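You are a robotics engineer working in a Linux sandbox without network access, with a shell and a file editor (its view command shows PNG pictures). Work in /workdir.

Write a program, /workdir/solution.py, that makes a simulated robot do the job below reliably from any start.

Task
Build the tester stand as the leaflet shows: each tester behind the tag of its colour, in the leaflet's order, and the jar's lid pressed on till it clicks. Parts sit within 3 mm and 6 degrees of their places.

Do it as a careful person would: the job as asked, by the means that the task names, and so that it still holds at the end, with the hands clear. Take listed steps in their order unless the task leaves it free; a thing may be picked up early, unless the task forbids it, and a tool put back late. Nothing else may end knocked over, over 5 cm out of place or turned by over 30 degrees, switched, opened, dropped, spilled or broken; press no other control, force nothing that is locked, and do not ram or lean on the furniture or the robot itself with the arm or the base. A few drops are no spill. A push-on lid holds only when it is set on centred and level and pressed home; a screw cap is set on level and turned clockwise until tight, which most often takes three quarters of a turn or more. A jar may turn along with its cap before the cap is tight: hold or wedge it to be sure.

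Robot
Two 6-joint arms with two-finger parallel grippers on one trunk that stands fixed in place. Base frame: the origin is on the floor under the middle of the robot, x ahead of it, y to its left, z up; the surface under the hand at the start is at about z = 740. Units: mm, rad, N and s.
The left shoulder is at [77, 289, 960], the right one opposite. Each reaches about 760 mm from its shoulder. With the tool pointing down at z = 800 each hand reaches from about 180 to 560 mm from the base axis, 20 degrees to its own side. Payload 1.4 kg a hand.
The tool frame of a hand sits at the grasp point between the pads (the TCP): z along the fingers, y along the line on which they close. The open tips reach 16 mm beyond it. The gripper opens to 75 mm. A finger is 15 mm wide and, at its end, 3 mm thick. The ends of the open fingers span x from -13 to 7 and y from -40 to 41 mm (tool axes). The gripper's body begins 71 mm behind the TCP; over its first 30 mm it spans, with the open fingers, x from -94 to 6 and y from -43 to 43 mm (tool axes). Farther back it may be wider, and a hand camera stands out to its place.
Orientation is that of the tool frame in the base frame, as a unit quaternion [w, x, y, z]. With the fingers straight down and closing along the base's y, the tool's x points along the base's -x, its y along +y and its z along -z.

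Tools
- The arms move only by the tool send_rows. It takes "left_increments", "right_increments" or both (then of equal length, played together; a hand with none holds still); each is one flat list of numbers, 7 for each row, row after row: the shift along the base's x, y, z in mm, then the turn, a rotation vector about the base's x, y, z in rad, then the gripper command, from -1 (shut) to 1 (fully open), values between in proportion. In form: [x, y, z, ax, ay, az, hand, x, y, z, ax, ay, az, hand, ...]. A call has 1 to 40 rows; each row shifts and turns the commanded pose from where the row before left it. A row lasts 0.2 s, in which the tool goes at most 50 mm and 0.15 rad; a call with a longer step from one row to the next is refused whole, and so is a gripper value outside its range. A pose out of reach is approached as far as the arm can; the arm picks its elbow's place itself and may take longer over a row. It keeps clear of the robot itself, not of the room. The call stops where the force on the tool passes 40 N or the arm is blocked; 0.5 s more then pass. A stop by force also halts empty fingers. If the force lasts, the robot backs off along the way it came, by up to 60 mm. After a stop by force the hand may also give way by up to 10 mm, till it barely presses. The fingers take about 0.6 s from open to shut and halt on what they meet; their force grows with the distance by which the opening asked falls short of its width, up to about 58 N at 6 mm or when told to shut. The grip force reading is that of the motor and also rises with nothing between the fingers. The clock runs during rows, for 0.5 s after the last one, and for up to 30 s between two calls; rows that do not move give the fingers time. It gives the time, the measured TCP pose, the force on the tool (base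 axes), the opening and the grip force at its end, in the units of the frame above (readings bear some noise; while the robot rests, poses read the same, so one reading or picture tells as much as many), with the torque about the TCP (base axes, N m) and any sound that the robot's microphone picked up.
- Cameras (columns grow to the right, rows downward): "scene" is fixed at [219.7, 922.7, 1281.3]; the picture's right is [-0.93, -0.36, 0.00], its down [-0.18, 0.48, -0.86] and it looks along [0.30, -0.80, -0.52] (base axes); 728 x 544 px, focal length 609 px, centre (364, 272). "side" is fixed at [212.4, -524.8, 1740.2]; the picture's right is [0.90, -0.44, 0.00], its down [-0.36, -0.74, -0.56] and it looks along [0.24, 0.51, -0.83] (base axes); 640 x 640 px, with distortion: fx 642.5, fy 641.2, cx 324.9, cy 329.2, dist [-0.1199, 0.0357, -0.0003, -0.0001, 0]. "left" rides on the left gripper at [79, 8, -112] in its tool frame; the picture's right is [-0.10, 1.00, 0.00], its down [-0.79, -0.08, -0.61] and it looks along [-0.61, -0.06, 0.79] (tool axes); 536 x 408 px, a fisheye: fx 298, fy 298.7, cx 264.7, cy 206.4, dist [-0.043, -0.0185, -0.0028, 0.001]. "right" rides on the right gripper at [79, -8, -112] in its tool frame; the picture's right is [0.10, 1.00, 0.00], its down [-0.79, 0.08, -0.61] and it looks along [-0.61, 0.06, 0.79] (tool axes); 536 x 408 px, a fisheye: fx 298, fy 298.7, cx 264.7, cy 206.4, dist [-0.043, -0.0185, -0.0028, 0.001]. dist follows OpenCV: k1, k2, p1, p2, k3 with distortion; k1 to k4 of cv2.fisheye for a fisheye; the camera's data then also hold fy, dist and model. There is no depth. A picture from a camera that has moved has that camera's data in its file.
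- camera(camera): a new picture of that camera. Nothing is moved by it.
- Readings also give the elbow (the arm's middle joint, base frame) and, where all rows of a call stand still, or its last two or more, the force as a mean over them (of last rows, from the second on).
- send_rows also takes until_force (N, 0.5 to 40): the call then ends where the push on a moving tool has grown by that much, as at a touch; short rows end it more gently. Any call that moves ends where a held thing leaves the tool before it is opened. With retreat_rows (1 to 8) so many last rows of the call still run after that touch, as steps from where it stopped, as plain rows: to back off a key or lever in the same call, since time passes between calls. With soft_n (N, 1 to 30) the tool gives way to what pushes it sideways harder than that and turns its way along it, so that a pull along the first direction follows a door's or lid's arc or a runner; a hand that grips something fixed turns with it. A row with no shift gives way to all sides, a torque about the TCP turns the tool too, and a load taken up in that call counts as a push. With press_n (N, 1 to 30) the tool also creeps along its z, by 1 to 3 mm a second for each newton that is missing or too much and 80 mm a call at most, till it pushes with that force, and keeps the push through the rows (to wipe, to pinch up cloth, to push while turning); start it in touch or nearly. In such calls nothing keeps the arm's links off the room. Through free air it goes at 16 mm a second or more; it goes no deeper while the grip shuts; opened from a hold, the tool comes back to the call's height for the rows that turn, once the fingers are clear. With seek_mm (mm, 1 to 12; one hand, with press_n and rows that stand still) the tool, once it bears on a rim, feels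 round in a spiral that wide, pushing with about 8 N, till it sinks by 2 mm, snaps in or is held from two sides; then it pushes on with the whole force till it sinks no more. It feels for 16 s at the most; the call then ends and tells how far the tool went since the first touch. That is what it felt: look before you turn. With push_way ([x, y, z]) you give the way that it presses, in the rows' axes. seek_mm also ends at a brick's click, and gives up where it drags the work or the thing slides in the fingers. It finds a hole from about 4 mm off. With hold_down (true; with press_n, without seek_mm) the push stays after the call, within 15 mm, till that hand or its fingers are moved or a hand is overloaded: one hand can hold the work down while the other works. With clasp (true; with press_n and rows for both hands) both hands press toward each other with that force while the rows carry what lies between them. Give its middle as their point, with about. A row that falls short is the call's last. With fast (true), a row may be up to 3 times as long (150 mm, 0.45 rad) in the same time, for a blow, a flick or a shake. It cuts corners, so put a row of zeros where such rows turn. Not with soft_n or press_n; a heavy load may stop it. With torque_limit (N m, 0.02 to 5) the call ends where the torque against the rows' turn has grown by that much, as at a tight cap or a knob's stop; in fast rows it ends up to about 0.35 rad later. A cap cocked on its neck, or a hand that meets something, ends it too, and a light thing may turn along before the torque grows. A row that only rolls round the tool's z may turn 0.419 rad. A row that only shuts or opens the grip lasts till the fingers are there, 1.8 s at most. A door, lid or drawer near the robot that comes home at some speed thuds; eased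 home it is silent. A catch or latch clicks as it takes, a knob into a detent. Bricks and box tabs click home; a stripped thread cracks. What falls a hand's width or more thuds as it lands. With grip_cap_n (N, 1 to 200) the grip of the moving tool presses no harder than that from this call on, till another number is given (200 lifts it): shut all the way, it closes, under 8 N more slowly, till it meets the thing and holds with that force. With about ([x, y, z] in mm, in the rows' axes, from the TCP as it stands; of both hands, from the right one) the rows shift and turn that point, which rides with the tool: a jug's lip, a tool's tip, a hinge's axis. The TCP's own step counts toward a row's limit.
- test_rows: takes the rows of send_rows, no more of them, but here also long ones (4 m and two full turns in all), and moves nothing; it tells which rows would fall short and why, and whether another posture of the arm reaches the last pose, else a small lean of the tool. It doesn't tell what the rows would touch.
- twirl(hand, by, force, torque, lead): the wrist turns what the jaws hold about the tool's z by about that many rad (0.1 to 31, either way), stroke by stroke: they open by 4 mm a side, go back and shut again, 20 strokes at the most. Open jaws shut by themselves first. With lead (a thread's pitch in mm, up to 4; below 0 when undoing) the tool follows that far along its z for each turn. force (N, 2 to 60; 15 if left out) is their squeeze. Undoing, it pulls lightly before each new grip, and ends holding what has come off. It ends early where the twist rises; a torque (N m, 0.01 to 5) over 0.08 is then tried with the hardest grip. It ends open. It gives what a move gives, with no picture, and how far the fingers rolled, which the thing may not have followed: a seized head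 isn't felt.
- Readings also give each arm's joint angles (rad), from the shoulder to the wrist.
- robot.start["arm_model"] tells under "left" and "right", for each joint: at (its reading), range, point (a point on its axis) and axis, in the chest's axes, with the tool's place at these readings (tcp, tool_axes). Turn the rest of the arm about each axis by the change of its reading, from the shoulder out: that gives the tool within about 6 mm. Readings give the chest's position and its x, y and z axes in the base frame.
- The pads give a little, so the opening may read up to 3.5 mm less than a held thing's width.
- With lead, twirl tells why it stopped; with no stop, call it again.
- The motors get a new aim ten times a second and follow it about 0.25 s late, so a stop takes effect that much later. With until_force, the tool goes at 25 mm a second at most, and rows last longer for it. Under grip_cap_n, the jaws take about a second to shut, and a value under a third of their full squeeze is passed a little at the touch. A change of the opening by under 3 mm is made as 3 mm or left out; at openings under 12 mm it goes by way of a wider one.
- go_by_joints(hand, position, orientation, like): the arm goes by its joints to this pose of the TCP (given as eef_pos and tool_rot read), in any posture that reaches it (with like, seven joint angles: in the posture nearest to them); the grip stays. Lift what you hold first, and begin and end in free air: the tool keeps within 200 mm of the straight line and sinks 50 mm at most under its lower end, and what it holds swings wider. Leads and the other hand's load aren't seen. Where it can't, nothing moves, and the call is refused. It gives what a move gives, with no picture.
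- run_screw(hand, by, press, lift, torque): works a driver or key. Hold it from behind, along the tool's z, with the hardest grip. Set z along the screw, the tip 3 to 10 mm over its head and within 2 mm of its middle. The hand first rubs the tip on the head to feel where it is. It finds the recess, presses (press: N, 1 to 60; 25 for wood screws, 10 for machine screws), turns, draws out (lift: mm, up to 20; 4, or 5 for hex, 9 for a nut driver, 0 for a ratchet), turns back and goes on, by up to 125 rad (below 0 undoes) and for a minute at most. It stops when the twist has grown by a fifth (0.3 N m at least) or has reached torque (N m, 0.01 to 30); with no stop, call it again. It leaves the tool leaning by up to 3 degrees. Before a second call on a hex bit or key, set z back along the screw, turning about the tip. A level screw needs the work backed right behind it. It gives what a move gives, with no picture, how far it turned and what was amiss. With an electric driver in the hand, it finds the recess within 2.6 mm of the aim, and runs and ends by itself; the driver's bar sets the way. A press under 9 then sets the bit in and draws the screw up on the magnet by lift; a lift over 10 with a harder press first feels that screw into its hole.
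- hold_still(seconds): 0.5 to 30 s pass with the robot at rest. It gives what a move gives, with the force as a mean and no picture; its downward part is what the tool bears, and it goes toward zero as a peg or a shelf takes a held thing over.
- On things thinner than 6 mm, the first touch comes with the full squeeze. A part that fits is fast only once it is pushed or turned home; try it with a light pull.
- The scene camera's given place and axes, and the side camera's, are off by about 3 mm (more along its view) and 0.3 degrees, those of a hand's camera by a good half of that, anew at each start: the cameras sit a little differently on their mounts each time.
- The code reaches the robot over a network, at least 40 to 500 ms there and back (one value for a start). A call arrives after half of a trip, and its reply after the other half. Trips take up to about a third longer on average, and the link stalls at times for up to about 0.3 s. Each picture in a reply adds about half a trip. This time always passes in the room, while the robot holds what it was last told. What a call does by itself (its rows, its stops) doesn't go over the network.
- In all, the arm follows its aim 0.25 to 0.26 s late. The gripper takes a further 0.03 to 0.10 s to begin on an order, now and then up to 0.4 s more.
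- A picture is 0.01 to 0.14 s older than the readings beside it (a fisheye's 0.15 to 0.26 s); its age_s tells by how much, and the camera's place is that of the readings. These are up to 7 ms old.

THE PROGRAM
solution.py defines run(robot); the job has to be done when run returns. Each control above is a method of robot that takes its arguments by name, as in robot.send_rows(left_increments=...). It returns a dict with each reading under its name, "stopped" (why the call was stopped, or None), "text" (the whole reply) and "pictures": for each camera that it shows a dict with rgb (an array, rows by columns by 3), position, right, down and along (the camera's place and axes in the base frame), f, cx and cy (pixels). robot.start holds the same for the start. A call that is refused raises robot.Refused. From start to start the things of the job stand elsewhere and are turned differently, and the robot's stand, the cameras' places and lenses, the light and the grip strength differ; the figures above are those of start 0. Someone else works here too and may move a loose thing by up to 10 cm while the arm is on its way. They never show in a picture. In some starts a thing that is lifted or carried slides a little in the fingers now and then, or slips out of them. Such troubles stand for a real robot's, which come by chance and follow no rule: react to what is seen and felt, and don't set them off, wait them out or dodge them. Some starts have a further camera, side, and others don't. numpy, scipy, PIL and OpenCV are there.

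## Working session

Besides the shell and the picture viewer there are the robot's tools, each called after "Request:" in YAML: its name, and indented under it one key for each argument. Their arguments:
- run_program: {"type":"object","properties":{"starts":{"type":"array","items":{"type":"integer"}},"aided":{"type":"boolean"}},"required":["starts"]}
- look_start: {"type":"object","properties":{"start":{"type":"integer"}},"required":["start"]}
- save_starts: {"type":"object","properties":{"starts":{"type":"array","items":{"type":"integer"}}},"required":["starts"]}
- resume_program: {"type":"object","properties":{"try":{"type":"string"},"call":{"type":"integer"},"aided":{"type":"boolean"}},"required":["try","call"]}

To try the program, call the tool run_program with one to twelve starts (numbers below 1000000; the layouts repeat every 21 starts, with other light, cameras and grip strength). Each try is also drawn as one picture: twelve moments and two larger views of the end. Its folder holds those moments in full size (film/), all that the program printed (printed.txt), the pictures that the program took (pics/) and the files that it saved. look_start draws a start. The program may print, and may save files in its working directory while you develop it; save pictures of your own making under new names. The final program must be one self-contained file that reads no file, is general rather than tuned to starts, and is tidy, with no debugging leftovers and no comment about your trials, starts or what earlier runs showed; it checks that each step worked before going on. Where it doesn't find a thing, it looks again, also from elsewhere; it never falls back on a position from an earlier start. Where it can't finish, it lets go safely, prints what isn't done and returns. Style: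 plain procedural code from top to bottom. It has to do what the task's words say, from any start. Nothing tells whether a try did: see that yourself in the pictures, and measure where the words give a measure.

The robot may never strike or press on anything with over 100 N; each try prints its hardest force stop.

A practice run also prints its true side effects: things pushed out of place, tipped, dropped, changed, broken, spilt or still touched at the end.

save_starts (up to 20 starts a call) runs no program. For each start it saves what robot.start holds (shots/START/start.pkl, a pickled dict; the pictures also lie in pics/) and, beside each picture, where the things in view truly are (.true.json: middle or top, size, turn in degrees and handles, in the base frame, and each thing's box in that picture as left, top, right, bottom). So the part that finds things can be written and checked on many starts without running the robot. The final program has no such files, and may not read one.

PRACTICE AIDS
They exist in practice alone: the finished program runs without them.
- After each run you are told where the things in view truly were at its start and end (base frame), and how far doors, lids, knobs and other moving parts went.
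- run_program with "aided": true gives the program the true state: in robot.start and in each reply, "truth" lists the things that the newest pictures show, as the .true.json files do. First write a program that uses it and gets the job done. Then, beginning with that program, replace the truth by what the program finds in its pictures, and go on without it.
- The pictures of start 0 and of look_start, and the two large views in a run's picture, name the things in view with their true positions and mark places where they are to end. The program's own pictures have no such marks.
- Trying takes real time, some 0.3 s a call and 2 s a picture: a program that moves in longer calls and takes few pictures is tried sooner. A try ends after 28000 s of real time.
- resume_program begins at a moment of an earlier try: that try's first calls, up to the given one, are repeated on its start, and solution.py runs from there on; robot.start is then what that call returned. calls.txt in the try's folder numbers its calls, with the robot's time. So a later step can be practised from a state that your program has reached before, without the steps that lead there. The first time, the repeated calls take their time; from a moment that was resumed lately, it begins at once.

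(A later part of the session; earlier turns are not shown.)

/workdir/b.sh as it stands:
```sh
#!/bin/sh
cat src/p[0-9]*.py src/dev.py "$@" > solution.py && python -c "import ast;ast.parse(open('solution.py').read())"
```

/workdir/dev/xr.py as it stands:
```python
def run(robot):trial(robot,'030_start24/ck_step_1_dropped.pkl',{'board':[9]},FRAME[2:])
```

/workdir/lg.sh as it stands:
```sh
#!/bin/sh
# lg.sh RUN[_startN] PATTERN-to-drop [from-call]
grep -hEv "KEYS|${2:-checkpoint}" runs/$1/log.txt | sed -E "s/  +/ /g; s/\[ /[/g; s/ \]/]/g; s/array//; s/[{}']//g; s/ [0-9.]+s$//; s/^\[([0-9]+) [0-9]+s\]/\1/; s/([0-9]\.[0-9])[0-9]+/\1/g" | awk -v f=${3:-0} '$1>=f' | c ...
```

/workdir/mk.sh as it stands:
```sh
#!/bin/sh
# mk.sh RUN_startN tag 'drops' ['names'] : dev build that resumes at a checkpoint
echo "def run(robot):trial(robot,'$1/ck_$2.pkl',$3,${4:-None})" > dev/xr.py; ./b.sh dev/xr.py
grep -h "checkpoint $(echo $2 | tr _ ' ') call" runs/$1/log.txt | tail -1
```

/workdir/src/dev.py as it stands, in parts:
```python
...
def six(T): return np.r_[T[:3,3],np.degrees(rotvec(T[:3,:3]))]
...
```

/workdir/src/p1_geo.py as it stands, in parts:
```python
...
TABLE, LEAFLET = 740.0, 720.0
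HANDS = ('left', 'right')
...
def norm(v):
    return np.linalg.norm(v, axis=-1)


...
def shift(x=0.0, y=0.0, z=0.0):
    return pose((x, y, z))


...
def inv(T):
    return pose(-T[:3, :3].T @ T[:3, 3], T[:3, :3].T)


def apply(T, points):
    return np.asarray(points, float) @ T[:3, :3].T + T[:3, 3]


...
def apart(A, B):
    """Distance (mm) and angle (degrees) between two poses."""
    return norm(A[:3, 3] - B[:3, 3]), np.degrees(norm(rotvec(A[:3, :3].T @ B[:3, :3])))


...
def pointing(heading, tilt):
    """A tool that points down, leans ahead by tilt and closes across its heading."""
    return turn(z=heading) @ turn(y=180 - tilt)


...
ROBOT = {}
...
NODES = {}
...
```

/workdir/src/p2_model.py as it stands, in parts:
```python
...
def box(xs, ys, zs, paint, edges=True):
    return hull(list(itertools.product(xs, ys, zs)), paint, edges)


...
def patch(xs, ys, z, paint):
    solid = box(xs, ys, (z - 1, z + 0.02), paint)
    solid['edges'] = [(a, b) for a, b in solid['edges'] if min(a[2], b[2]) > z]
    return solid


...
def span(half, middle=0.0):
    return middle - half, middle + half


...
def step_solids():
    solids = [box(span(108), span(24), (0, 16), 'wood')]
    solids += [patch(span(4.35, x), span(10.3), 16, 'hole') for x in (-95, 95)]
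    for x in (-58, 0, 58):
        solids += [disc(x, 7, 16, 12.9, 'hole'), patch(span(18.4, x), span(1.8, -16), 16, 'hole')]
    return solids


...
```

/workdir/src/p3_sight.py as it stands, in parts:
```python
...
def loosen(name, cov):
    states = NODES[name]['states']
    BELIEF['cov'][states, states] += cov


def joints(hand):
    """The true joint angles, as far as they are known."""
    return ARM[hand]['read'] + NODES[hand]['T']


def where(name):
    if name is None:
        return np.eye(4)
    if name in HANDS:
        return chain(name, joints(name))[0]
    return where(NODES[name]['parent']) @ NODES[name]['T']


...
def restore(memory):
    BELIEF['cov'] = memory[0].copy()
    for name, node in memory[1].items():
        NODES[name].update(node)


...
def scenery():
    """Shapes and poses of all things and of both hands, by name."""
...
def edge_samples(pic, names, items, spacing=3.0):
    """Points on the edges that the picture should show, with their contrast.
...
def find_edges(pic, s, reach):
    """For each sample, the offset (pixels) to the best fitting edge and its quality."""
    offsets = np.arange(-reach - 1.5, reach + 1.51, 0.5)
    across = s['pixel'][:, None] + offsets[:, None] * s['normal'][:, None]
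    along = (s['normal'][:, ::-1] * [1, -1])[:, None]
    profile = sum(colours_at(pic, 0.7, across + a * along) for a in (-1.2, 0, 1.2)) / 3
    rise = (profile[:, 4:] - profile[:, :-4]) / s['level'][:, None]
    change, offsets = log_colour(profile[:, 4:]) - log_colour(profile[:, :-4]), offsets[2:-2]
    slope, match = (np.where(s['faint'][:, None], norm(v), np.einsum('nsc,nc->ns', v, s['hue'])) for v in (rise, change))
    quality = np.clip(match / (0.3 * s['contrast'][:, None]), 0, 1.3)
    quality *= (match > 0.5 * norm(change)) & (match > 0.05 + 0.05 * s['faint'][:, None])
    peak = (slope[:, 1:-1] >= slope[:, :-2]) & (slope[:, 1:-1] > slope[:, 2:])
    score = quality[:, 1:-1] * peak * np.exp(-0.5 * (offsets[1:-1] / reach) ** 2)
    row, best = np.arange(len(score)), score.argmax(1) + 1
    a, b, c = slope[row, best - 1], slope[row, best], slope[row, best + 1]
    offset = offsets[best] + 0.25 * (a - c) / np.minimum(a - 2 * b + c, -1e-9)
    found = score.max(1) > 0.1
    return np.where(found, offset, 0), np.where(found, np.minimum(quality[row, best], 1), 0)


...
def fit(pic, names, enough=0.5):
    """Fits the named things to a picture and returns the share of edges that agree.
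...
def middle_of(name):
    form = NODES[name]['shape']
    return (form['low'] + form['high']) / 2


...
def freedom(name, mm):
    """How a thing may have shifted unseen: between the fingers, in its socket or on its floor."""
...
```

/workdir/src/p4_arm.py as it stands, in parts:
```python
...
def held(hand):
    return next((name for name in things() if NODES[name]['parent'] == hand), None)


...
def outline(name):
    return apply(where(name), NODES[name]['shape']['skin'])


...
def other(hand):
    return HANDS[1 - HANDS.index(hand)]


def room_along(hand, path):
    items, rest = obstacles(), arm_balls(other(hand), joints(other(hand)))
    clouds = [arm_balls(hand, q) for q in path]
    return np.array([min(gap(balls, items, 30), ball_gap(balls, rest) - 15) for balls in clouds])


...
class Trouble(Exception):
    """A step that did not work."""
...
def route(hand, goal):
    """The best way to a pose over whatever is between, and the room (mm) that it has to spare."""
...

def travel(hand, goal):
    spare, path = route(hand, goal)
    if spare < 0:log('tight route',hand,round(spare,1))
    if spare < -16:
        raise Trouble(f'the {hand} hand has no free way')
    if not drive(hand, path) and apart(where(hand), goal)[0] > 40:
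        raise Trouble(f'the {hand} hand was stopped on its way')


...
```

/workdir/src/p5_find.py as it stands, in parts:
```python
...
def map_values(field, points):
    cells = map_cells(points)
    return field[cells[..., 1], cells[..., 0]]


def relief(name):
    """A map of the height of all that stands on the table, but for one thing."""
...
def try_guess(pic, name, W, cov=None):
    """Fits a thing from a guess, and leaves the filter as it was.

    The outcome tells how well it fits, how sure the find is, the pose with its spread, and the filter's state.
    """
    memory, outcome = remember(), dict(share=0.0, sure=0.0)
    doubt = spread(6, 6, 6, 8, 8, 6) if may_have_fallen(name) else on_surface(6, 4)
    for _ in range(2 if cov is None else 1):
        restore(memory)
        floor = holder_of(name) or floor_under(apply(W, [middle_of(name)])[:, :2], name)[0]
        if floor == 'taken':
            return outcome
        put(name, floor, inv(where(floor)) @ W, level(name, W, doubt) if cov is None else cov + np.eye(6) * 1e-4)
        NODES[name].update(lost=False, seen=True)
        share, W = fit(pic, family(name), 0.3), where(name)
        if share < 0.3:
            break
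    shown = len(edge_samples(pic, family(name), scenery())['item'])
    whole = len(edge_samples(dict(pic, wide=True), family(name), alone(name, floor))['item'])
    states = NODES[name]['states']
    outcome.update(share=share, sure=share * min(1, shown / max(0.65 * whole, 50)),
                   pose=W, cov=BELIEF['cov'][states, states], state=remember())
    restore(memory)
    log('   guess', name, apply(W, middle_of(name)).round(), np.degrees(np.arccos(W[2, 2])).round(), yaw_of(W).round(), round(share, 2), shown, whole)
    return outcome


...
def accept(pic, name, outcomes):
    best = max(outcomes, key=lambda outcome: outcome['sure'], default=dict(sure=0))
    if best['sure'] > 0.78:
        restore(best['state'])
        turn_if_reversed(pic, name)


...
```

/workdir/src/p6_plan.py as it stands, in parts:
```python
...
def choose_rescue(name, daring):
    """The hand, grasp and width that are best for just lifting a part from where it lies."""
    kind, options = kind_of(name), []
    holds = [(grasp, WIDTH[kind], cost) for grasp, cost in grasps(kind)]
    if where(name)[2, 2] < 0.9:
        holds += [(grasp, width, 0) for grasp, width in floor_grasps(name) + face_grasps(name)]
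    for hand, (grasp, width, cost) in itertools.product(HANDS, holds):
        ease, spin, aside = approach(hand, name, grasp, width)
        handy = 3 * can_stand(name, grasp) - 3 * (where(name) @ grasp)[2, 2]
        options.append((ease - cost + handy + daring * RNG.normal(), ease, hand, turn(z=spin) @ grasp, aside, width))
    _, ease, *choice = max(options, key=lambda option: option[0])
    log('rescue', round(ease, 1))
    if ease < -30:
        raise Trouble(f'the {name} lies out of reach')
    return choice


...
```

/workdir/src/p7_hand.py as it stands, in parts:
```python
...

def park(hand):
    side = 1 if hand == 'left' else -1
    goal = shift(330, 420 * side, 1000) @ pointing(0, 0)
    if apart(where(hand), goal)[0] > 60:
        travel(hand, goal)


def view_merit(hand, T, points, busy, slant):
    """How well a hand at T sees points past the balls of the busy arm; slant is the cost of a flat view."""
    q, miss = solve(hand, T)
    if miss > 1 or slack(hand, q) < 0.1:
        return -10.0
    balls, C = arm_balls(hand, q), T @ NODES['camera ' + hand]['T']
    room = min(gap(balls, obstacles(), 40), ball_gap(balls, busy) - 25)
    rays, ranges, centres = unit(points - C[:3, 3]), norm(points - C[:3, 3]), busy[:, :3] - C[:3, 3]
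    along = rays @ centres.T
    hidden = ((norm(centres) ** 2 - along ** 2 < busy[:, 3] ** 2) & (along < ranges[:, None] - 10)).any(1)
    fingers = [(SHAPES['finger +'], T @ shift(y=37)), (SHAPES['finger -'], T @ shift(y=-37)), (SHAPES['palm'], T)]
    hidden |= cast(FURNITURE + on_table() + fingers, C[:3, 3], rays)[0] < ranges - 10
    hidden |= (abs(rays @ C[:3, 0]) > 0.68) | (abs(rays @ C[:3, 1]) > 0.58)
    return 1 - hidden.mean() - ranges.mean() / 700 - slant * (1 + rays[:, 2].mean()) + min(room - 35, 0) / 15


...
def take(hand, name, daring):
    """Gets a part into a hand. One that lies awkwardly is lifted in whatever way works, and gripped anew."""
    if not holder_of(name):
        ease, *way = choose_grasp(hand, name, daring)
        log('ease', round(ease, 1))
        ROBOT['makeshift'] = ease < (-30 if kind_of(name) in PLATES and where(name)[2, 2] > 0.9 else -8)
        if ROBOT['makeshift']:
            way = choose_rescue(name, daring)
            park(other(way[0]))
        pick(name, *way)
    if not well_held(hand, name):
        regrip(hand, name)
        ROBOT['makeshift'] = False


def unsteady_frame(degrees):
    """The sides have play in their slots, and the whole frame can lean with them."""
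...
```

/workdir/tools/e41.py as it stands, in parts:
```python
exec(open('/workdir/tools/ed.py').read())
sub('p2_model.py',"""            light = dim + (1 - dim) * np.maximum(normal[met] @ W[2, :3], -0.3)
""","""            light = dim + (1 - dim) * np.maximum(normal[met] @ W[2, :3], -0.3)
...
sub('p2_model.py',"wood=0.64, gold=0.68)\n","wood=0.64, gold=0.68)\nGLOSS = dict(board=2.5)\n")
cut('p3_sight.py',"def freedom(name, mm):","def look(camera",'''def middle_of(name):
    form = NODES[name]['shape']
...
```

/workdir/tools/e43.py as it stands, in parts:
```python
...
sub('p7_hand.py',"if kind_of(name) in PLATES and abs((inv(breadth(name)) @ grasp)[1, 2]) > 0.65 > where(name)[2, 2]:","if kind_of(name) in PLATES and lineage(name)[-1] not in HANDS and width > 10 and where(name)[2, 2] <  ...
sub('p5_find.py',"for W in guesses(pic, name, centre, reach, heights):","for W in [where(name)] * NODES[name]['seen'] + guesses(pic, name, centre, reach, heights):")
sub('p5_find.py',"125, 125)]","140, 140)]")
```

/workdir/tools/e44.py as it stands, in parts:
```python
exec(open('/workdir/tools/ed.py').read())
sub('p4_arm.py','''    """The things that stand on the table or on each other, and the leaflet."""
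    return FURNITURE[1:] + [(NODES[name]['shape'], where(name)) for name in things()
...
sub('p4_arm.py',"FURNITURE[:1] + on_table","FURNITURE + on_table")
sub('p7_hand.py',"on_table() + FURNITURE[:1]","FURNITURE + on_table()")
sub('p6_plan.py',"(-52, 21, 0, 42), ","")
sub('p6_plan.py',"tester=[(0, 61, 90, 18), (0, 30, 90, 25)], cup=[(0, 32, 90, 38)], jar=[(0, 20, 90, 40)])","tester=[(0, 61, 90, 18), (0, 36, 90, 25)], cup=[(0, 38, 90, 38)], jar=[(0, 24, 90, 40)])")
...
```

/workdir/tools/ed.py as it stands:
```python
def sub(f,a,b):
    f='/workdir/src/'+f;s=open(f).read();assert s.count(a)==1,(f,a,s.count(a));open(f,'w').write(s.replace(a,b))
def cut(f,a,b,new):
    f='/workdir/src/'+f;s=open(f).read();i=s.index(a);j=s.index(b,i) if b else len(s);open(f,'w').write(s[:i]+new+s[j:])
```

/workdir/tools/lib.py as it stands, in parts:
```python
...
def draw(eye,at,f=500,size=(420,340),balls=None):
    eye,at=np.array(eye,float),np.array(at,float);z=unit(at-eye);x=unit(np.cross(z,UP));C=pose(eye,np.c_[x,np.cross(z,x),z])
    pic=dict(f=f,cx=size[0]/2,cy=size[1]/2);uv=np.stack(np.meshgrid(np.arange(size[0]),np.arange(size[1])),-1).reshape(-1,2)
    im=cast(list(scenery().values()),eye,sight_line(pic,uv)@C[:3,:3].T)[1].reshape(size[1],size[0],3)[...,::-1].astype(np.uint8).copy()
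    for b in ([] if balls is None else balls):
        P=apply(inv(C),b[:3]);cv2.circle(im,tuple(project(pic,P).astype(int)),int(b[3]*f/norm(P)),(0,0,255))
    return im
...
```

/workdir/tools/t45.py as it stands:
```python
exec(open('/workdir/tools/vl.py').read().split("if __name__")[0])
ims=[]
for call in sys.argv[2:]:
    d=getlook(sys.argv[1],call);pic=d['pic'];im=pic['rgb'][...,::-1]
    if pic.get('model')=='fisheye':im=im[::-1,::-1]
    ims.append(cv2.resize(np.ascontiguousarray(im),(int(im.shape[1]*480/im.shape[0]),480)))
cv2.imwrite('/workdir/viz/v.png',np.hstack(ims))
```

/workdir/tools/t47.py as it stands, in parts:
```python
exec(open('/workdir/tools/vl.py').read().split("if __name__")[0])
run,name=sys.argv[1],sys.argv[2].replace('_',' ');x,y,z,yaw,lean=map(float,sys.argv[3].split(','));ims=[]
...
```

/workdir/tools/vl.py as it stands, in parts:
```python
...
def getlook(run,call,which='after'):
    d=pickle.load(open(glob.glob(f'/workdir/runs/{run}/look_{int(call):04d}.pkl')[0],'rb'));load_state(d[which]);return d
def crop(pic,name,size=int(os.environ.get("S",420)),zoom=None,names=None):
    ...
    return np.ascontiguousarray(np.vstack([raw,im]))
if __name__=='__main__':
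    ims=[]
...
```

View /workdir/viz/v.png

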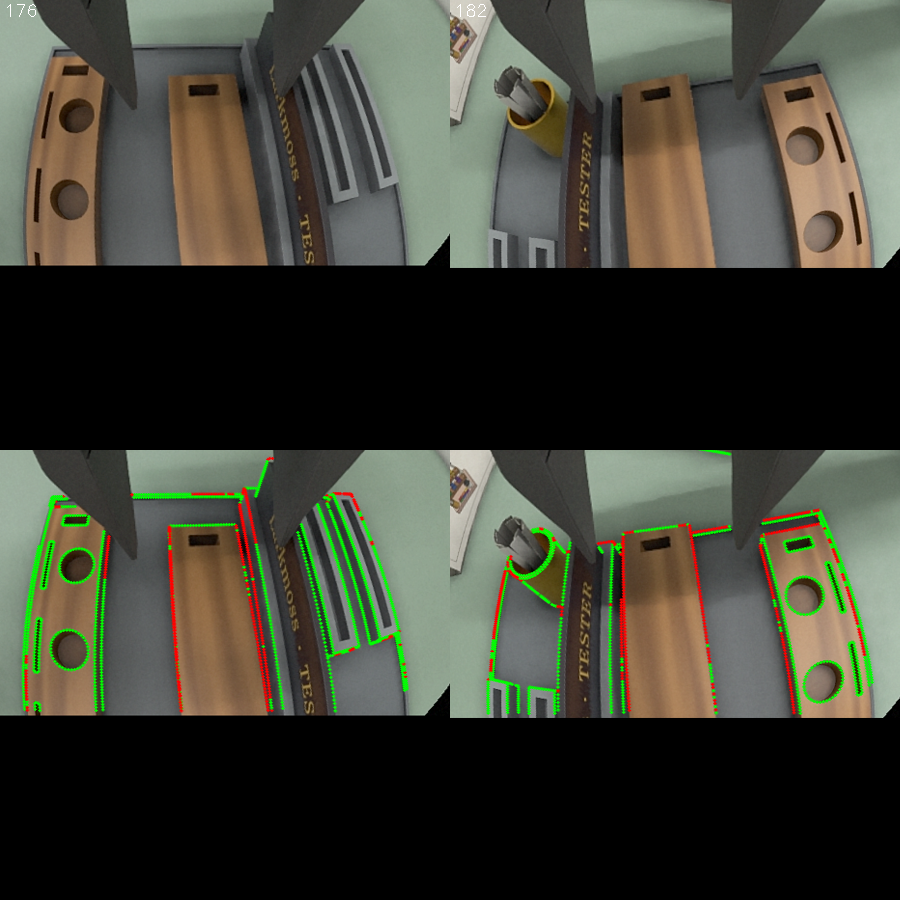

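```bash
cd /workdir; cat > /tmp/e.py <<'E'
exec(open('/workdir/tools/ed.py').read())
sub('p2_model.py',"""    solids += [patch(span(4.35, x), span(10.3), 16, 'hole') for x in (-95, 95)]
""","""    solids += [patch(span(4.35, x), span(10.3), z, 'hole') for x in (-95, 95) for z in (0, 16)]
""")
sub('p2_model.py',"""    solid = box(xs, ys, (z - 1, z + 0.02), paint)
    solid['edges'] = [(a, b) for a, b in solid['edges'] if min(a[2], b[2]) > z]
""","""    \"\"\"A mark on a top face at the height z, or on the foot.\"\"\"
    solid = box(xs, ys, (z - 1, z + 0.02) if z else (-0.02, 1), paint)
    solid['edges'] = [(a, b) for a, b in solid['edges'] if abs(a[2] - z) + abs(b[2] - z) < 0.1]
""")
E
python /tmp/e.py; cat > /tmp/t.py <<'E'
exec(open('/workdir/tools/vl.py').read().split("if __name__")[0])
ims=[]
for call in (176,182):
    d=getlook('031_start24',call);pic=dict(d['pic']);name='step 1'
    loosen(name,freedom(name,2));print(fit(pic,[name],0),apply(where(name),middle_of(name)))
    s=edge_samples(pic,[name],scenery(),2);o,q=find_edges(pic,s,4);L=apply(inv(where(name)),s['point'])
    for e in np.unique(s['edge']):
        m=s['edge']==e
        if m.sum()>8:print(L[m].mean(0).round(),m.sum(),s['normal'][m].mean(0).round(1),'off',np.median(o[m]).round(1),'q',q[m].mean().round(2),'faint',s['faint'][m].mean().round(1),s['hue'][m].mean(0).round(1))
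    ims.append(crop(pic,name,500,zoom=260,names=[name]))
cv2.imwrite('/workdir/viz/v.png',np.hstack(ims))
E
python /tmp/t.py
```

```text
0.3654618473895582 [487.78 432.31 755.64]
[-108.   -0.   -0.] 24 [-0. -1.] off 0.0 q 1.0 faint 0.0 [ 0.7  0.  -0.7]
[-42. -24.   0.] 66 [-1.   0.2] off 0.0 q 0.14 faint 0.0 [-0.7 -0.   0.7]
[-46.  24.  -0.] 62 [-1.   0.1] off 0.0 q 0.24 faint 0.0 [ 0.7  0.  -0.7]
[-44.  24.  16.] 62 [-1.   0.1] off 0.0 q 0.13 faint 0.0 [ 0.7  0.  -0.7]
[-99.  -0.  -0.] 10 [-0. -1.] off -0.2 q 1.0 faint 0.0 [-0.6 -0.6 -0.6]
[-91.  -0.  -0.] 10 [-0. -1.] off 0.1 q 1.0 faint 0.0 [0.6 0.6 0.6]
0.6554878048780488 [487.45 432.1  755.48]
[-108.   -0.    0.] 24 [-0.1 -1. ] off -0.1 q 0.88 faint 0.0 [ 0.  -0.5 -0.9]
[-43. -24.   0.] 65 [-1.   0.2] off 0.0 q 0.63 faint 0.0 [-0.7 -0.   0.7]
[-46.  24.   0.] 62 [-1.  0.] off 0.0 q 0.25 faint 0.0 [ 0.7  0.1 -0.6]
[-99.  -0.  -0.] 10 [-0.1 -1. ] off -0.1 q 1.0 faint 0.0 [-0.6 -0.6 -0.6]
[-91.  -0.  -0.] 10 [-0.1 -1. ] off 0.2 q 1.0 faint 0.0 [0.6 0.6 0.6]
```

```bash
cd /workdir; cat > /tmp/e.py <<'E'
exec(open('/workdir/tools/ed.py').read())
sub('p3_sight.py',"""    quality *= (match > 0.5 * norm(change)) & (match""","""    shadow = (~s['faint'] * (0.6 - abs(s['hue'].mean(1))))[:, None, None] * change.mean(2, keepdims=True)
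    quality *= (match > 0.5 * norm(change - shadow)) & (match""")
E
python /tmp/e.py; python /tmp/t.py | grep -v off; cat tools/t41.py
```

```text
0.968 [487.49 432.19 755.73]
0.9571209800918836 [487.54 432.13 755.51]
# replays a chain of looks at a held part, carrying the in-hand estimate along
exec(open('/workdir/tools/vl.py').read().split("if __name__")[0])
def relook(run,call,name,shifts,carry=None):
    global snap
    d=getlook(run,call,'before');a=d['after']['arm']
    for h in HANDS:ARM[h]['read']=a[h]['read'];drift(h)
    if carry is not None:NODES[name]['T']=carry;loosen(name,freedom(name,2))
    snap=lambda c:dict(d['pic']);T0=NODES[name]['T']
    pic=_look(d['pic']['node'][7:],name,shifts);tr=d['truth']
    pl=[t for t in tr if 'plinth' in t['name']];me=[t for t in tr if name in t['name']]
    e=None
    if pl and me:
        P=shift(*pl[0]['centre'][:2],TABLE)@turn(z=pl[0]['yaw']);e=(apply(inv(where('plinth'))@where(name),middle_of(name))-apply(inv(P),me[0]['centre'])).round(1),me[0]['tilt'],round(np.degrees(np.arccos(where(name)[2,2])),1)
    print(run,call,d['pic']['node'][7:],round(d['pic']['share'][name],2),'->',round(pic['share'][name],2),six(inv(T0)@NODES[name]['T']).round(1),e)
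    return T0,NODES[name]['T']
if __name__=='__main__':
  for run in sorted(glob.glob('/workdir/runs/029_*')):
    L=open(run+'/log.txt').read().split('\n');k=[i for i,l in enumerate(L) if 'PICK left board' in l]
    if not k:continue
    i=next(i for i in range(k[-1],len(L)) if 'inhand' in L[i])
    c=[int(re.match(r'\[(\d+)',x)[1]) for x in [L[i-1]]+[x for x in L[i+1:i+4] if ' look ' in x][:2]]
    T0,T=relook(run.split('/')[-1],c[0],'board',SHIFTS);relook(run.split('/')[-1],c[2],'board',SHIFTS,T)
```

```bash
cd /workdir; ./mk.sh 030_start24 step_1_dropped "{'board':[9]}" "FRAME[2:]"
```

```text
[165 217s] == checkpoint step 1 dropped call 165
```

Request:
resume_program:
  try: "030_start24"
  call: 165
  aided: true

```text
start 24: the program ran to its end; ended at 710 s after 127 calls; force stops 0; side effects: none; picture: runs/032_start24/film.png
truly, at the start (base frame, mm): pink stone plinth middle [522.0, 127.0, 750.0], turned 37.0 degrees; stepped side middle [578.0, 501.0, 825.0], turned -3.0 degrees; stepped side middle [621.0, 498.0, 825.0], turned -3.0 degrees; wooden step middle [392.0, 457.0, 754.0], turned -93.0 degrees; wooden step middle [468.0, 452.0, 754.0], turned -93.0 degrees; name board middle [530.0, 449.0, 778.0], turned -93.0 degrees; red scent tag middle [471.0, -109.0, 763.0], turned -89.0 degrees; red tester middle [587.0, -177.0, 784.0], turned -89.0 degrees; orange scent tag middle [474.0, -249.0, 763.0], turned -89.0 degrees; orange tester middle [645.0, -106.0, 784.0], turned -89.0 degrees; yellow scent tag middle [431.0, -110.0, 763.0], turned -89.0 degrees; yellow tester middle [647.0, -176.0, 784.0], turned -89.0 degrees; green scent tag middle [473.0, -179.0, 763.0], turned -89.0 degrees; green tester middle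 [588.0, -247.0, 784.0], turned -89.0 degrees; blue scent tag middle [434.0, -250.0, 763.0], turned -89.0 degrees; blue tester middle [648.0, -246.0, 784.0], turned -89.0 degrees
truly, at the end (base frame, mm): pink stone plinth middle [398.0, 123.0, 750.0], turned -33.0 degrees; stepped side middle [493.0, 95.0, 825.0], turned -33.0 degrees; stepped side middle [334.0, 198.0, 825.0], turned -33.0 degrees; wooden step middle [422.0, 160.0, 832.0], turned -33.0 degrees; wooden step middle [394.0, 118.0, 798.0], turned -33.0 degrees; name board middle [409.0, 407.0, 750.0], turned -86.0 degrees; red scent tag middle [471.0, -109.0, 763.0], turned -89.0 degrees; red tester middle [587.0, -177.0, 784.0], turned -89.0 degrees; orange scent tag middle [474.0, -249.0, 763.0], turned -89.0 degrees; orange tester middle [645.0, -106.0, 784.0], turned -89.0 degrees; yellow scent tag middle [431.0, -110.0, 763.0], turned -89.0 degrees; yellow tester middle [647.0, -176.0, 784.0], turned -89.0 degrees; green scent tag middle [473.0, -179.0, 763.0], turned -89.0 degrees; green tester middle [588.0, -247.0, 784.0], turned -89.0 degrees; blue scent tag middle [434.0, -250.0, 763.0], turned -89.0 degrees; blue tester middle [648.0, -246.0, 784.0], turned -89.0 degrees
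built step 1
built step 2
gave up board the board lies out of reach
```

```bash
cd /workdir; ./lg.sh 032_start24 "checkpoint|watch|relook|inhand|guess|look|meeting|relaxed" | head -70
```

```text
171 REFOUND step 1 True [487. 432. 756.] 179.0 88.0 (([0.4, -1. , 0.3]), 179, -92.0)
171 ease -100.0
171 rescue -12.4
172 PICK left step 1 [70. 0. -3.] 180.0 48 4.0
180 shut [-0.4 1.6 -0.9 -0.1 0.1 -0.2] 48.5
182 HAND OVER left [384.9 157.8 1035.1 85.0 -61.8 87.3] [-70. 0. 19. 0. 180. 0.]
186 TROUBLE the step 1 lies the other way round
186 HAND OVER left [366.7 -53.5 969.4 71.0 54.5 -67.0] [70. 0. 19. 180. -0. -0.]
201 shut [-0.9 -0.6 -0.2 0.3 -0.2 -0.1] 47.7
205 SET DOWN right [290.2 -98.2 740. 0. 0. -90.]
205 tight route right -9.8
215 PICK left step 1 [0. 0. 19.] 15.0 48 0.0
222 shut [-1.7 0.5 -0.8 -0.3 -0.3 0.1] 47.8
225 !! None [right hand out of reach, approached as far as the arm can: row 22 (row 22: the arm would meet the other arm; short by 12.0 mm and 0.0 rad
233 aimed [0.2 -0.4 -0.2 0.0 0.0 0.]
234 pressed [0.0 0.2 5.4 -0.2 0.0 0.1] 5.6
235 wiggled [1.5 -1.5 1.4 -0.3 -0.6 -0.0] 2.8
236 wiggled [0.7 -0.8 0.0 -0.0 -0.2 0.1] 0.6
242 DONE step 1 [-0.0 0.5 -0.0 -0.0 0.0 0.0] lean -0.2 (([-0.6, 0.6, -0. , -0.]), 0)
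242 ease 1.6
242 PICK left step 2 [-20. 0. 19.] 0.0 48 0.0
253 shut [0.3 -1.3 -1.8 0.2 -0.3 -0.2] 47.7
265 aimed [0.7 -0.1 0.0 0.2 -0.1 -0.2]
266 pressed [0.8 0.8 -0.8 -0. -0.2 0.1] -0.4
272 DONE step 2 [-0.0 0.6 -0.0 -0.0 -0. 0.0] lean -0.1 (([-0.0, 1.1 , -0. , 0.]), 0)
272 ease 8.9
272 PICK left board [0. 0. 48.] 4.0 4 0.0
282 shut [2.1 -1.7 -1.6 -0.2 -0.0 -0.2] 3.7
286 KEY heard thud
286 TROUBLE DROPPED board
292 REFOUND board True [393. 443. 737.] 50.0 -82.0 (([-15.7, 36.4, -13.]), 90, -86.0)
292 ease -99.4
292 rescue -53.8
292 TROUBLE the board lies out of reach
292 ease -99.4
292 rescue -53.8
292 TROUBLE the board lies out of reach
292 ease -99.4
292 rescue -53.8
292 TROUBLE the board lies out of reach
292 ease -99.4
292 rescue -53.8
292 TROUBLE the board lies out of reach
292 ease -99.4
292 rescue -53.6
292 TROUBLE the board lies out of reach
292 ease -99.4
292 rescue -54.1
292 TROUBLE the board lies out of reach
292 ease -99.4
292 rescue -54.1
292 TROUBLE the board lies out of reach
292 ease -99.4
292 rescue -54.1
292 TROUBLE the board lies out of reach
292 ease -99.4
292 rescue -54.1
292 TROUBLE the board lies out of reach
292 GAVE UP the board lies out of reach
```

```bash
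cd /workdir; ./lg.sh 032_start24 "checkpoint|watch|ease|rescue|TROUBLE" 287 | head -40; python tools/t45.py 032_start24 $(ls runs/032_start24 | grep look_ | tail -2 | sed 's/look_0//; s/.pkl//')
```

```text
290 look left left tray: 0.9, plinth: 0.8, right tray: 0.9
290 guess board [441. 420. 999.] 4.0 -93.0 0.0 88 172
290 guess board [410. 407. 750.] 89.0 -87.0 0.9 169 169
290 guess board [410. 407. 750.] 90.0 -86.0 0.9 173 173
290 guess board [411. 395. 747.] 86.0 -81.0 0.7 137 137
290 guess board [414. 387. 748.] 90.0 -85.0 -1.0 175 175
290 guess board [408. 407. 751.] 89.0 -86.0 0.9 189 189
290 guess board [400. 410. 757.] 92.0 -84.0 0.9 195 195
290 guess board [413. 371. 750.] 90.0 -86.0 0.7 168 168
290 guess board [408. 407. 751.] 89.0 -86.0 0.9 188 188
290 guess board [369. 437. 763.] 45.0 -88.0 0.2 228 228
290 guess board [385. 439. 744.] 53.0 -76.0 0.9 110 110
290 guess board [405. 408. 753.] 91.0 -85.0 0.9 194 194
290 guess board [385. 391. 747.] 51.0 -84.0 0.8 116 116
290 guess board [415. 352. 750.] 89.0 -84.0 0.6 161 161
290 guess board [390. 414. 763.] 93.0 -82.0 0.8 195 195
292 look left plinth: 0.8, left tray: 0.8, right tray: 0.9
292 guess board [409. 407. 750.] 90.0 -86.0 0.9 173 173
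292 guess board [409. 407. 750.] 90.0 -86.0 0.9 181 181
292 guess board [409. 407. 750.] 90.0 -86.0 0.9 180 180
292 guess board [410. 407. 750.] 90.0 -86.0 0.9 172 172
292 guess board [409. 407. 750.] 90.0 -86.0 0.8 186 186
292 guess board [409. 407. 750.] 90.0 -86.0 0.8 186 186
292 guess board [393. 443. 737.] 50.0 -82.0 0.9 112 112
292 guess board [402. 409. 756.] 91.0 -85.0 0.8 189 189
292 guess board [395. 389. 740.] 50.0 -84.0 0.8 113 113
292 guess board [408. 396. 749.] 85.0 -80.0 0.4 159 159
292 guess board [412. 371. 750.] 90.0 -86.0 0.6 182 182
292 guess board [411. 354. 753.] 89.0 -84.0 0.6 178 179
292 REFOUND board True [393. 443. 737.] 50.0 -82.0 (([-15.7, 36.4, -13.]), 90, -86.0)
292 GAVE UP the board lies out of reach
```

View /workdir/viz/v.png

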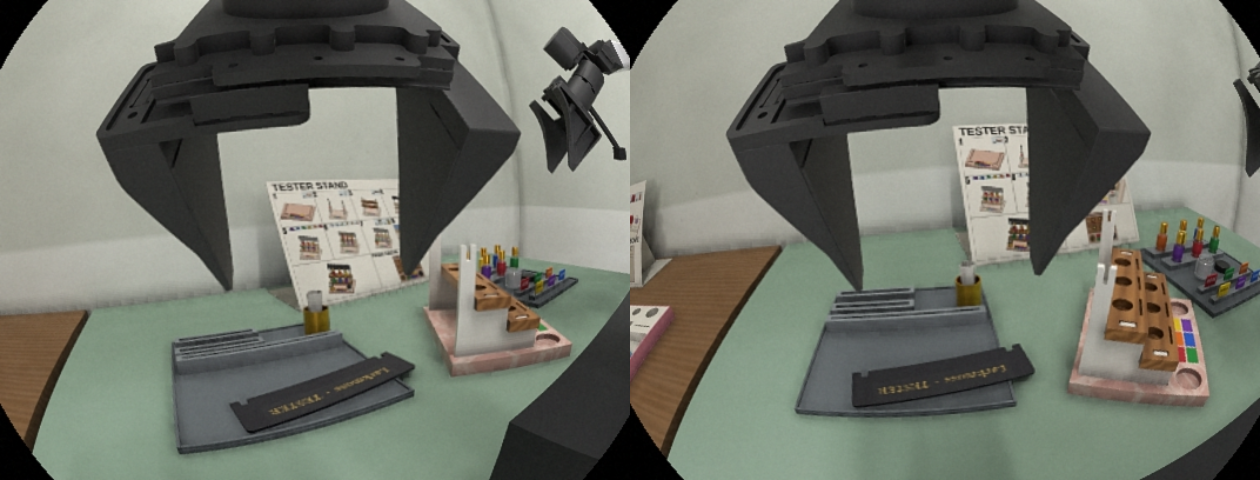

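```bash
cd /workdir; cat > /tmp/e.py <<'E'
exec(open('/workdir/tools/ed.py').read())
sub('p5_find.py',"""        if share < 0.3:
            break
    shown =""","""        if share < 0.3:
            break
    points = outline(name)
    afloat = floor not in HANDS and (points[:, 2] - map_values(relief(name), points)).min() > 12
    share *= points[:, 2].min() > TABLE - 8 and not afloat
    shown =""")
sub('p5_find.py',"""    outcome.update(share=share, sure=share * min(1, shown / max(0.65 * whole, 50)),
""","""    outcome.update(share=share, sure=share * min(1, shown / max(0.65 * whole, 50)), edges=shown,
""")
sub('p5_find.py',"""    best = max(outcomes, key=lambda outcome: outcome['sure'], default=dict(sure=0))
    if best['sure'] > 0.78:
        restore(best['state'])
""","""    sound = [outcome for outcome in outcomes if outcome['sure'] > 0.78]
    if sound:
        restore(max(sound, key=lambda outcome: outcome['sure'] * outcome['edges'] ** 0.15)['state'])
""")
sub('p6_plan.py',"""    if ease < -30:
        raise Trouble(f'the {name} lies out of reach')""","""    if ease < -30:
        NODES[name]['lost'] = True
        raise Trouble(f'the {name} lies out of reach')""")
E
python /tmp/e.py; ./mk.sh 032_start24 board_dropped "{}" "FRAME[4:]"
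```

```text
[286 227s] == checkpoint board dropped call 286
```

Request:
resume_program:
  try: "032_start24"
  call: 286
  aided: true

```text
start 24: the program ran to its end; ended at 818 s after 57 calls; force stops 0; side effects: ts header is still touched; picture: runs/033_start24/film.png
truly, at the start (base frame, mm): pink stone plinth middle [522.0, 127.0, 750.0], turned 37.0 degrees; stepped side middle [578.0, 501.0, 825.0], turned -3.0 degrees; stepped side middle [621.0, 498.0, 825.0], turned -3.0 degrees; wooden step middle [392.0, 457.0, 754.0], turned -93.0 degrees; wooden step middle [468.0, 452.0, 754.0], turned -93.0 degrees; name board middle [530.0, 449.0, 778.0], turned -93.0 degrees; red scent tag middle [471.0, -109.0, 763.0], turned -89.0 degrees; red tester middle [587.0, -177.0, 784.0], turned -89.0 degrees; orange scent tag middle [474.0, -249.0, 763.0], turned -89.0 degrees; orange tester middle [645.0, -106.0, 784.0], turned -89.0 degrees; yellow scent tag middle [431.0, -110.0, 763.0], turned -89.0 degrees; yellow tester middle [647.0, -176.0, 784.0], turned -89.0 degrees; green scent tag middle [473.0, -179.0, 763.0], turned -89.0 degrees; green tester middle [588.0, -247.0, 784.0], turned -89.0 degrees; blue scent tag middle [434.0, -250.0, 763.0], turned -89.0 degrees; blue tester middle [648.0, -246.0, 784.0], turned -89.0 degrees
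truly, at the end (base frame, mm): pink stone plinth middle [398.0, 123.0, 750.0], turned -33.0 degrees; stepped side middle [493.0, 95.0, 825.0], turned -33.0 degrees; stepped side middle [334.0, 198.0, 825.0], turned -33.0 degrees; wooden step middle [422.0, 160.0, 832.0], turned -33.0 degrees; wooden step middle [394.0, 118.0, 798.0], turned -33.0 degrees; name board middle [361.0, -35.0, 981.0], turned -80.0 degrees; red scent tag middle [471.0, -109.0, 763.0], turned -89.0 degrees; red tester middle [587.0, -177.0, 784.0], turned -89.0 degrees; orange scent tag middle [474.0, -249.0, 763.0], turned -89.0 degrees; orange tester middle [645.0, -106.0, 784.0], turned -89.0 degrees; yellow scent tag middle [431.0, -110.0, 763.0], turned -89.0 degrees; yellow tester middle [647.0, -176.0, 784.0], turned -89.0 degrees; green scent tag middle [473.0, -179.0, 763.0], turned -89.0 degrees; green tester middle [588.0, -247.0, 784.0], turned -89.0 degrees; blue scent tag middle [434.0, -250.0, 763.0], turned -89.0 degrees; blue tester middle [648.0, -246.0, 784.0], turned -89.0 degrees
gave up board the left hand has no free way
```

```bash
cd /workdir; ./lg.sh 033_start24 "checkpoint|watch|relook|inhand|guess|look|relaxed" | head -50
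```

```text
292 REFOUND board True [409. 407. 750.] 90.0 -86.0 (([0.1, -0. , -0.]), 90, -86.0)
292 ease -100.0
292 rescue 9.2
293 PICK left board [0. 16. 30.] 90.0 60 0.0
302 shut [-0.0 4.5 1.9 -0.8 -0.1 -0.0] 59.8
304 meeting [2, -13, -102, -11, 2, -13, -4, -100, -100, -100, -11, -100, 3, 2, 3, -102, -4, -24, -100, -16, -100, -100, -9, -37]
304 HAND OVER left [371.8 228.2 990.4 52.1 -80.5 -29.3] [96. 0. 48. 0. -135. 0.]
318 shut [-0.2 -0.9 0.0 0.0 0.1 0.0] 3.7
323 meeting [5, 5, -8]
323 HAND OVER right [380.6 -42.8 961.6 15.3 -55.4 -59.9] [0. 0. 48. 0. 167. 0.]
337 shut [-0.5 -0.2 -0.9 0.0 0.1 0.2] 3.8
343 tight route left -26.7
343 TROUBLE the left hand has no free way
343 tight route left -26.7
343 TROUBLE the left hand has no free way
343 tight route left -26.7
343 TROUBLE the left hand has no free way
343 tight route left -26.7
343 TROUBLE the left hand has no free way
343 tight route left -26.7
343 TROUBLE the left hand has no free way
343 tight route left -26.7
343 TROUBLE the left hand has no free way
343 tight route left -26.7
343 TROUBLE the left hand has no free way
343 tight route left -26.7
343 TROUBLE the left hand has no free way
343 tight route left -26.7
343 TROUBLE the left hand has no free way
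343 tight route left -26.7
343 TROUBLE the left hand has no free way
343 GAVE UP the left hand has no free way
```

```bash
cd /workdir; grep watch runs/033_start24/log.txt | sed -n '3,6p' | cut -c1-110; cat > /tmp/t.py <<'E'
exec(open('/workdir/tools/vl.py').read().split("if __name__")[0])
f=sorted(glob.glob('runs/033_start24/look_*'))[-1];print(f);d=getlook('033_start24',f[-8:-4])
print(six(where('right')),six(where('left')),room_along('right',[joints('right')]))
for h,s in (('right',-1),('left',1)):print(route(h,shift(330,420*s,1000)@pointing(0,0))[0])
cv2.imwrite('viz/v.png',np.hstack([draw((900,-50,1100),(370,-40,980)),draw((380,-40,1500),(370,-40,980))]))
E
python /tmp/t.py
```

```text
[341 231s] watch right 0.46 [ 381.58   33.51 1064.74  -82.25  113.11   34.07] 4
[343 238s] watch right 0.58 None 0
[343 239s] watch right 0.58 None 0
[343 240s] watch right 0.58 None 0
runs/033_start24/look_0341.pkl
[ 337.24 -129.8  1084.55   66.31  143.18   50.17] [346.32 -31.49 991.49  67.77  94.24   9.45] [1.75]
2.0
-8.195101408268108
```

View /workdir/viz/v.png

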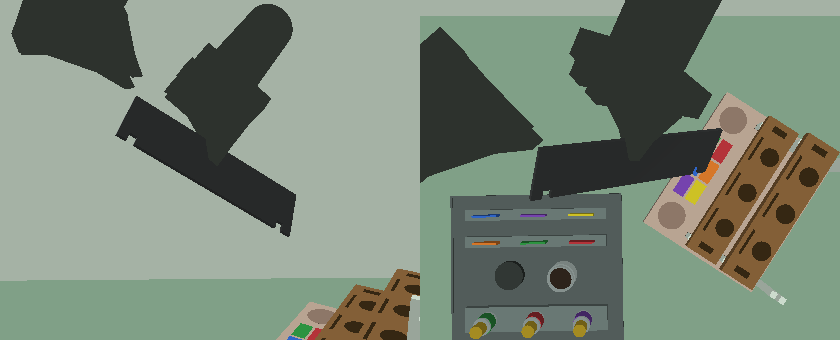

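```bash
cd /workdir; cat > /tmp/e.py <<'E'
exec(open('/workdir/tools/ed.py').read())
cut('p7_hand.py','def park(','def view_merit(','')
sub('p4_arm.py',"""def travel(hand, goal):
    spare, path = route(hand, goal)
""","""def park(hand):
    goal = shift(330, 420 if hand == 'left' else -420, 1000) @ pointing(0, 0)
    if apart(where(hand), goal)[0] > 60:
        travel(hand, goal, False)


def travel(hand, goal, right_of_way=True):
    spare, path = route(hand, goal)
    if spare < -12 and right_of_way and not held(other(hand)):
        park(other(hand))
        spare, path = route(hand, goal)
""")
sub('p7_hand.py',"""        ROBOT['makeshift'] = False
""","""        ROBOT['makeshift'] = False
        park(other(hand))
        park(hand)
""")
E
python /tmp/e.py; ./mk.sh 033_start24 board_refound "{'tag red':[4],'tag green':[7],'tester red':[5]}" "['board','tag red','tag green','tester red']"
```

```text
[292 156s] == checkpoint board refound call 292
```

Request:
resume_program:
  try: "033_start24"
  call: 292
  aided: true

```text
start 24: the program ran to its end; ended at 1944 s after 326 calls; force stops 0; side effects: none; picture: runs/034_start24/film.png
truly, at the start (base frame, mm): pink stone plinth middle [522.0, 127.0, 750.0], turned 37.0 degrees; stepped side middle [578.0, 501.0, 825.0], turned -3.0 degrees; stepped side middle [621.0, 498.0, 825.0], turned -3.0 degrees; wooden step middle [392.0, 457.0, 754.0], turned -93.0 degrees; wooden step middle [468.0, 452.0, 754.0], turned -93.0 degrees; name board middle [530.0, 449.0, 778.0], turned -93.0 degrees; red scent tag middle [471.0, -109.0, 763.0], turned -89.0 degrees; red tester middle [587.0, -177.0, 784.0], turned -89.0 degrees; orange scent tag middle [474.0, -249.0, 763.0], turned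 -89.0 degrees; orange tester middle [645.0, -106.0, 784.0], turned -89.0 degrees; yellow scent tag middle [431.0, -110.0, 763.0], turned -89.0 degrees; yellow tester middle [647.0, -176.0, 784.0], turned -89.0 degrees; green scent tag middle [473.0, -179.0, 763.0], turned -89.0 degrees; green tester middle [588.0, -247.0, 784.0], turned -89.0 degrees; blue scent tag middle [434.0, -250.0, 763.0], turned -89.0 degrees; blue tester middle [648.0, -246.0, 784.0], turned -89.0 degrees
truly, at the end (base frame, mm): pink stone plinth middle [398.0, 123.0, 750.0], turned -33.0 degrees; stepped side middle [493.0, 95.0, 825.0], turned -33.0 degrees; stepped side middle [333.0, 198.0, 825.0], turned -33.0 degrees; wooden step middle [422.0, 160.0, 832.0], turned -33.0 degrees; wooden step middle [394.0, 117.0, 798.0], turned -33.0 degrees; name board middle [440.0, 189.0, 905.0], turned -33.0 degrees; red scent tag middle [364.0, 177.0, 846.0], turned -32.0 degrees; red tester middle [508.0, -67.0, 760.0], turned 13.0 degrees; orange scent tag middle [474.0, -249.0, 763.0], turned -89.0 degrees; orange tester middle [645.0, -106.0, 784.0], turned -89.0 degrees; yellow scent tag middle [431.0, -110.0, 763.0], turned -89.0 degrees; yellow tester middle [647.0, -176.0, 784.0], turned -89.0 degrees; green scent tag middle [337.0, 135.0, 812.0], turned -32.0 degrees; green tester middle [588.0, -247.0, 784.0], turned -89.0 degrees; blue scent tag middle [434.0, -250.0, 763.0], turned -89.0 degrees; blue tester middle [648.0, -246.0, 784.0], turned -89.0 degrees
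built board
built tag red
built tag green
gave up tester red the tester red cannot be found
```

```bash
cd /workdir; ./lg.sh 034_start24 "checkpoint|watch|relook|inhand|guess|look|relaxed|meeting" 335 | head -70
```

```text
337 shut [0.3 0.4 -2.2 -0.2 -0.1 -0.5] 3.7
354 aimed [1.1 2.1 1.5 0.2 -0.1 0.2]
355 pressed [0.4 1.4 -1.2 -0.0 0.1 0.2] -0.9
361 DONE board [0.1 0.3 0.0 0.0 -0.1 -0.0] lean -0.1 (([-0.1, -0.6, -0. , -0.]), 0)
361 ease 9.8
361 PICK right tag red [0. 0. 28.] 50.0 36 0.0
372 shut [-0.5 -0.3 -0.3 0.1 -0.3 0.1] 35.4
378 KEY heard thud
378 TROUBLE DROPPED tag red
394 REFOUND tag red True [477. -107. 772.] 2.0 -89.0 (([-0.3, -1.1, 1.]), 0, -89.0)
394 ease 9.8
394 PICK right tag red [0. 0. 28.] 50.0 36 0.0
405 shut [1.5 -0.5 -1.1 0.2 0.0 -0.1] 35.5
414 aimed [-0.4 -0.0 0. 0.0 0.3 0.0]
415 pressed [3.8 1. -0.6 0.0 -0.2 -0.5] -0.5
421 DONE tag red [0.2 0.0 -0.0 -0.9 0.4 0.] lean -0.2 (([0.0, -0.0, -0. , 1.]), 0)
421 ease 9.8
421 PICK right tag green [0. 0. 28.] 30.0 36 0.0
429 shut [2.1 -0.1 -0.7 -0.1 0.5 0.1] 35.5
434 KEY heard thud
434 TROUBLE DROPPED tag green
491 REFOUND tag green True [477. -144. 771.] 2.0 -84.0 (([-0.7, -1.1, 0.5]), 0, -83.0)
491 ease 9.8
491 PICK right tag green [0. 0. 28.] 30.0 36 0.0
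503 shut [-2.2 -0.3 -0.7 0.1 -0.3 -0.0] 35.5
514 aimed [0.9 -1.8 -0.7 -0.5 0.3 -0.3]
515 pressed [0.0 0.2 -0.8 0.2 -0.2 -0.1] -0.8
521 DONE tag green [0.1 0.0 -0.0 -0.4 0.1 0.0] lean -0.2 (([0.3, 0.0, -0. , 1.]), 0)
521 ease 9.6
521 PICK right tester red [0.6 -2.9 69.3] 40.0 18 0.0
532 shut [-3.1 -0.9 -0.7 0.0 -0.6 0.2] 17.1
537 KEY heard thud, thud
537 TROUBLE DROPPED tester red
618 REFOUND tester red False [534. -192. 930.] 3.0 -89.0 (([26. , -124.9, 170.4]), 99, 13.0)
618 GAVE UP the tester red cannot be found
```

```bash
cd /workdir; ./lg.sh 034_start24 "checkpoint|watch|look" 435 | grep guess | awk '{gsub(/[\[\]]/,"");k=$1; if(($5-477)^2+($6+144)^2<100 && $1<492 || ($5-508)^2+($6+67)^2<400 && $1>537)print}' | head -30; ls runs/034_start24 | grep -E "look_05[3-6]" | tr '\n' ' '; python tools/t45.py 034_start24 541 543
```

```text
438 guess tag green 475. -142. 868. 1.0 -83.0 0.0 56 56
438 guess tag green 477. -145. 770. 7.0 -84.0 0.9 33 33
438 guess tag green 479. -142. 765. 8.0 -81.0 0.9 29 29
438 guess tag green 484. -144. 750. 37.0 -99.0 0.7 20 20
438 guess tag green 482. -139. 759. 60.0 -66.0 0.9 26 26
438 guess tag green 479. -142. 766. 54.0 -127.0 0.7 27 27
438 guess tag green 481. -142. 754. 38.0 -77.0 0.9 14 14
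438 guess tag green 482. -140. 757. 16.0 -78.0 0.8 30 30
438 guess tag green 479. -148. 760. 37.0 -100.0 0.7 28 28
440 guess tag green 476. -145. 770. 5.0 -84.0 0.7 33 33
440 guess tag green 477. -144. 767. 1.0 -84.0 0.7 28 28
440 guess tag green 483. -141. 751. 38.0 -76.0 0.8 21 21
440 guess tag green 482. -140. 760. 59.0 -66.0 0.4 28 28
440 guess tag green 474. -146. 769. 25.0 -81.0 0.5 41 41
440 guess tag green 483. -145. 752. 37.0 -98.0 0.5 12 12
440 guess tag green 481. -140. 761. 53.0 -126.0 0.3 27 27
440 guess tag green 480. -147. 757. 37.0 -100.0 0.6 17 17
442 guess tag green 478. -144. 769. 7.0 -83.0 0.7 31 31
442 guess tag green 478. -143. 768. 6.0 -83.0 0.7 31 31
442 guess tag green 485. -141. 746. 36.0 -80.0 0.0 14 14
442 guess tag green 482. -139. 759. 60.0 -66.0 0.2 36 36
442 guess tag green 477. -144. 766. 14.0 -82.0 0.6 27 27
442 guess tag green 484. -146. 749. 37.0 -99.0 0.0 20 20
442 guess tag green 479. -142. 766. 54.0 -127.0 0.0 28 28
442 guess tag green 481. -147. 756. 38.0 -100.0 0.5 22 22
443 guess tag green 475. -142. 868. 1.0 -83.0 -0.0 0 18
443 guess tag green 479. -153. 761. 20.0 -103.0 -1.0 7 16
444 guess tag green 475. -142. 868. 1.0 -83.0 0.0 19 19
444 guess tag green 483. -149. 761. 0.0 -93.0 -1.0 13 13
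444 guess tag green 479. -146. 771. 0.0 -103.0 -1.0 19 19
look_0531.pkl look_0541.pkl look_0542.pkl look_0543.pkl look_0545.pkl look_0547.pkl look_0549.pkl look_0551.pkl look_0553.pkl look_0555.pkl look_0556.pkl look_0557.pkl look_0558.pkl look_0560.pkl look_0562.pkl look_0564.pkl look_0566.pkl look_0568.pkl 
```

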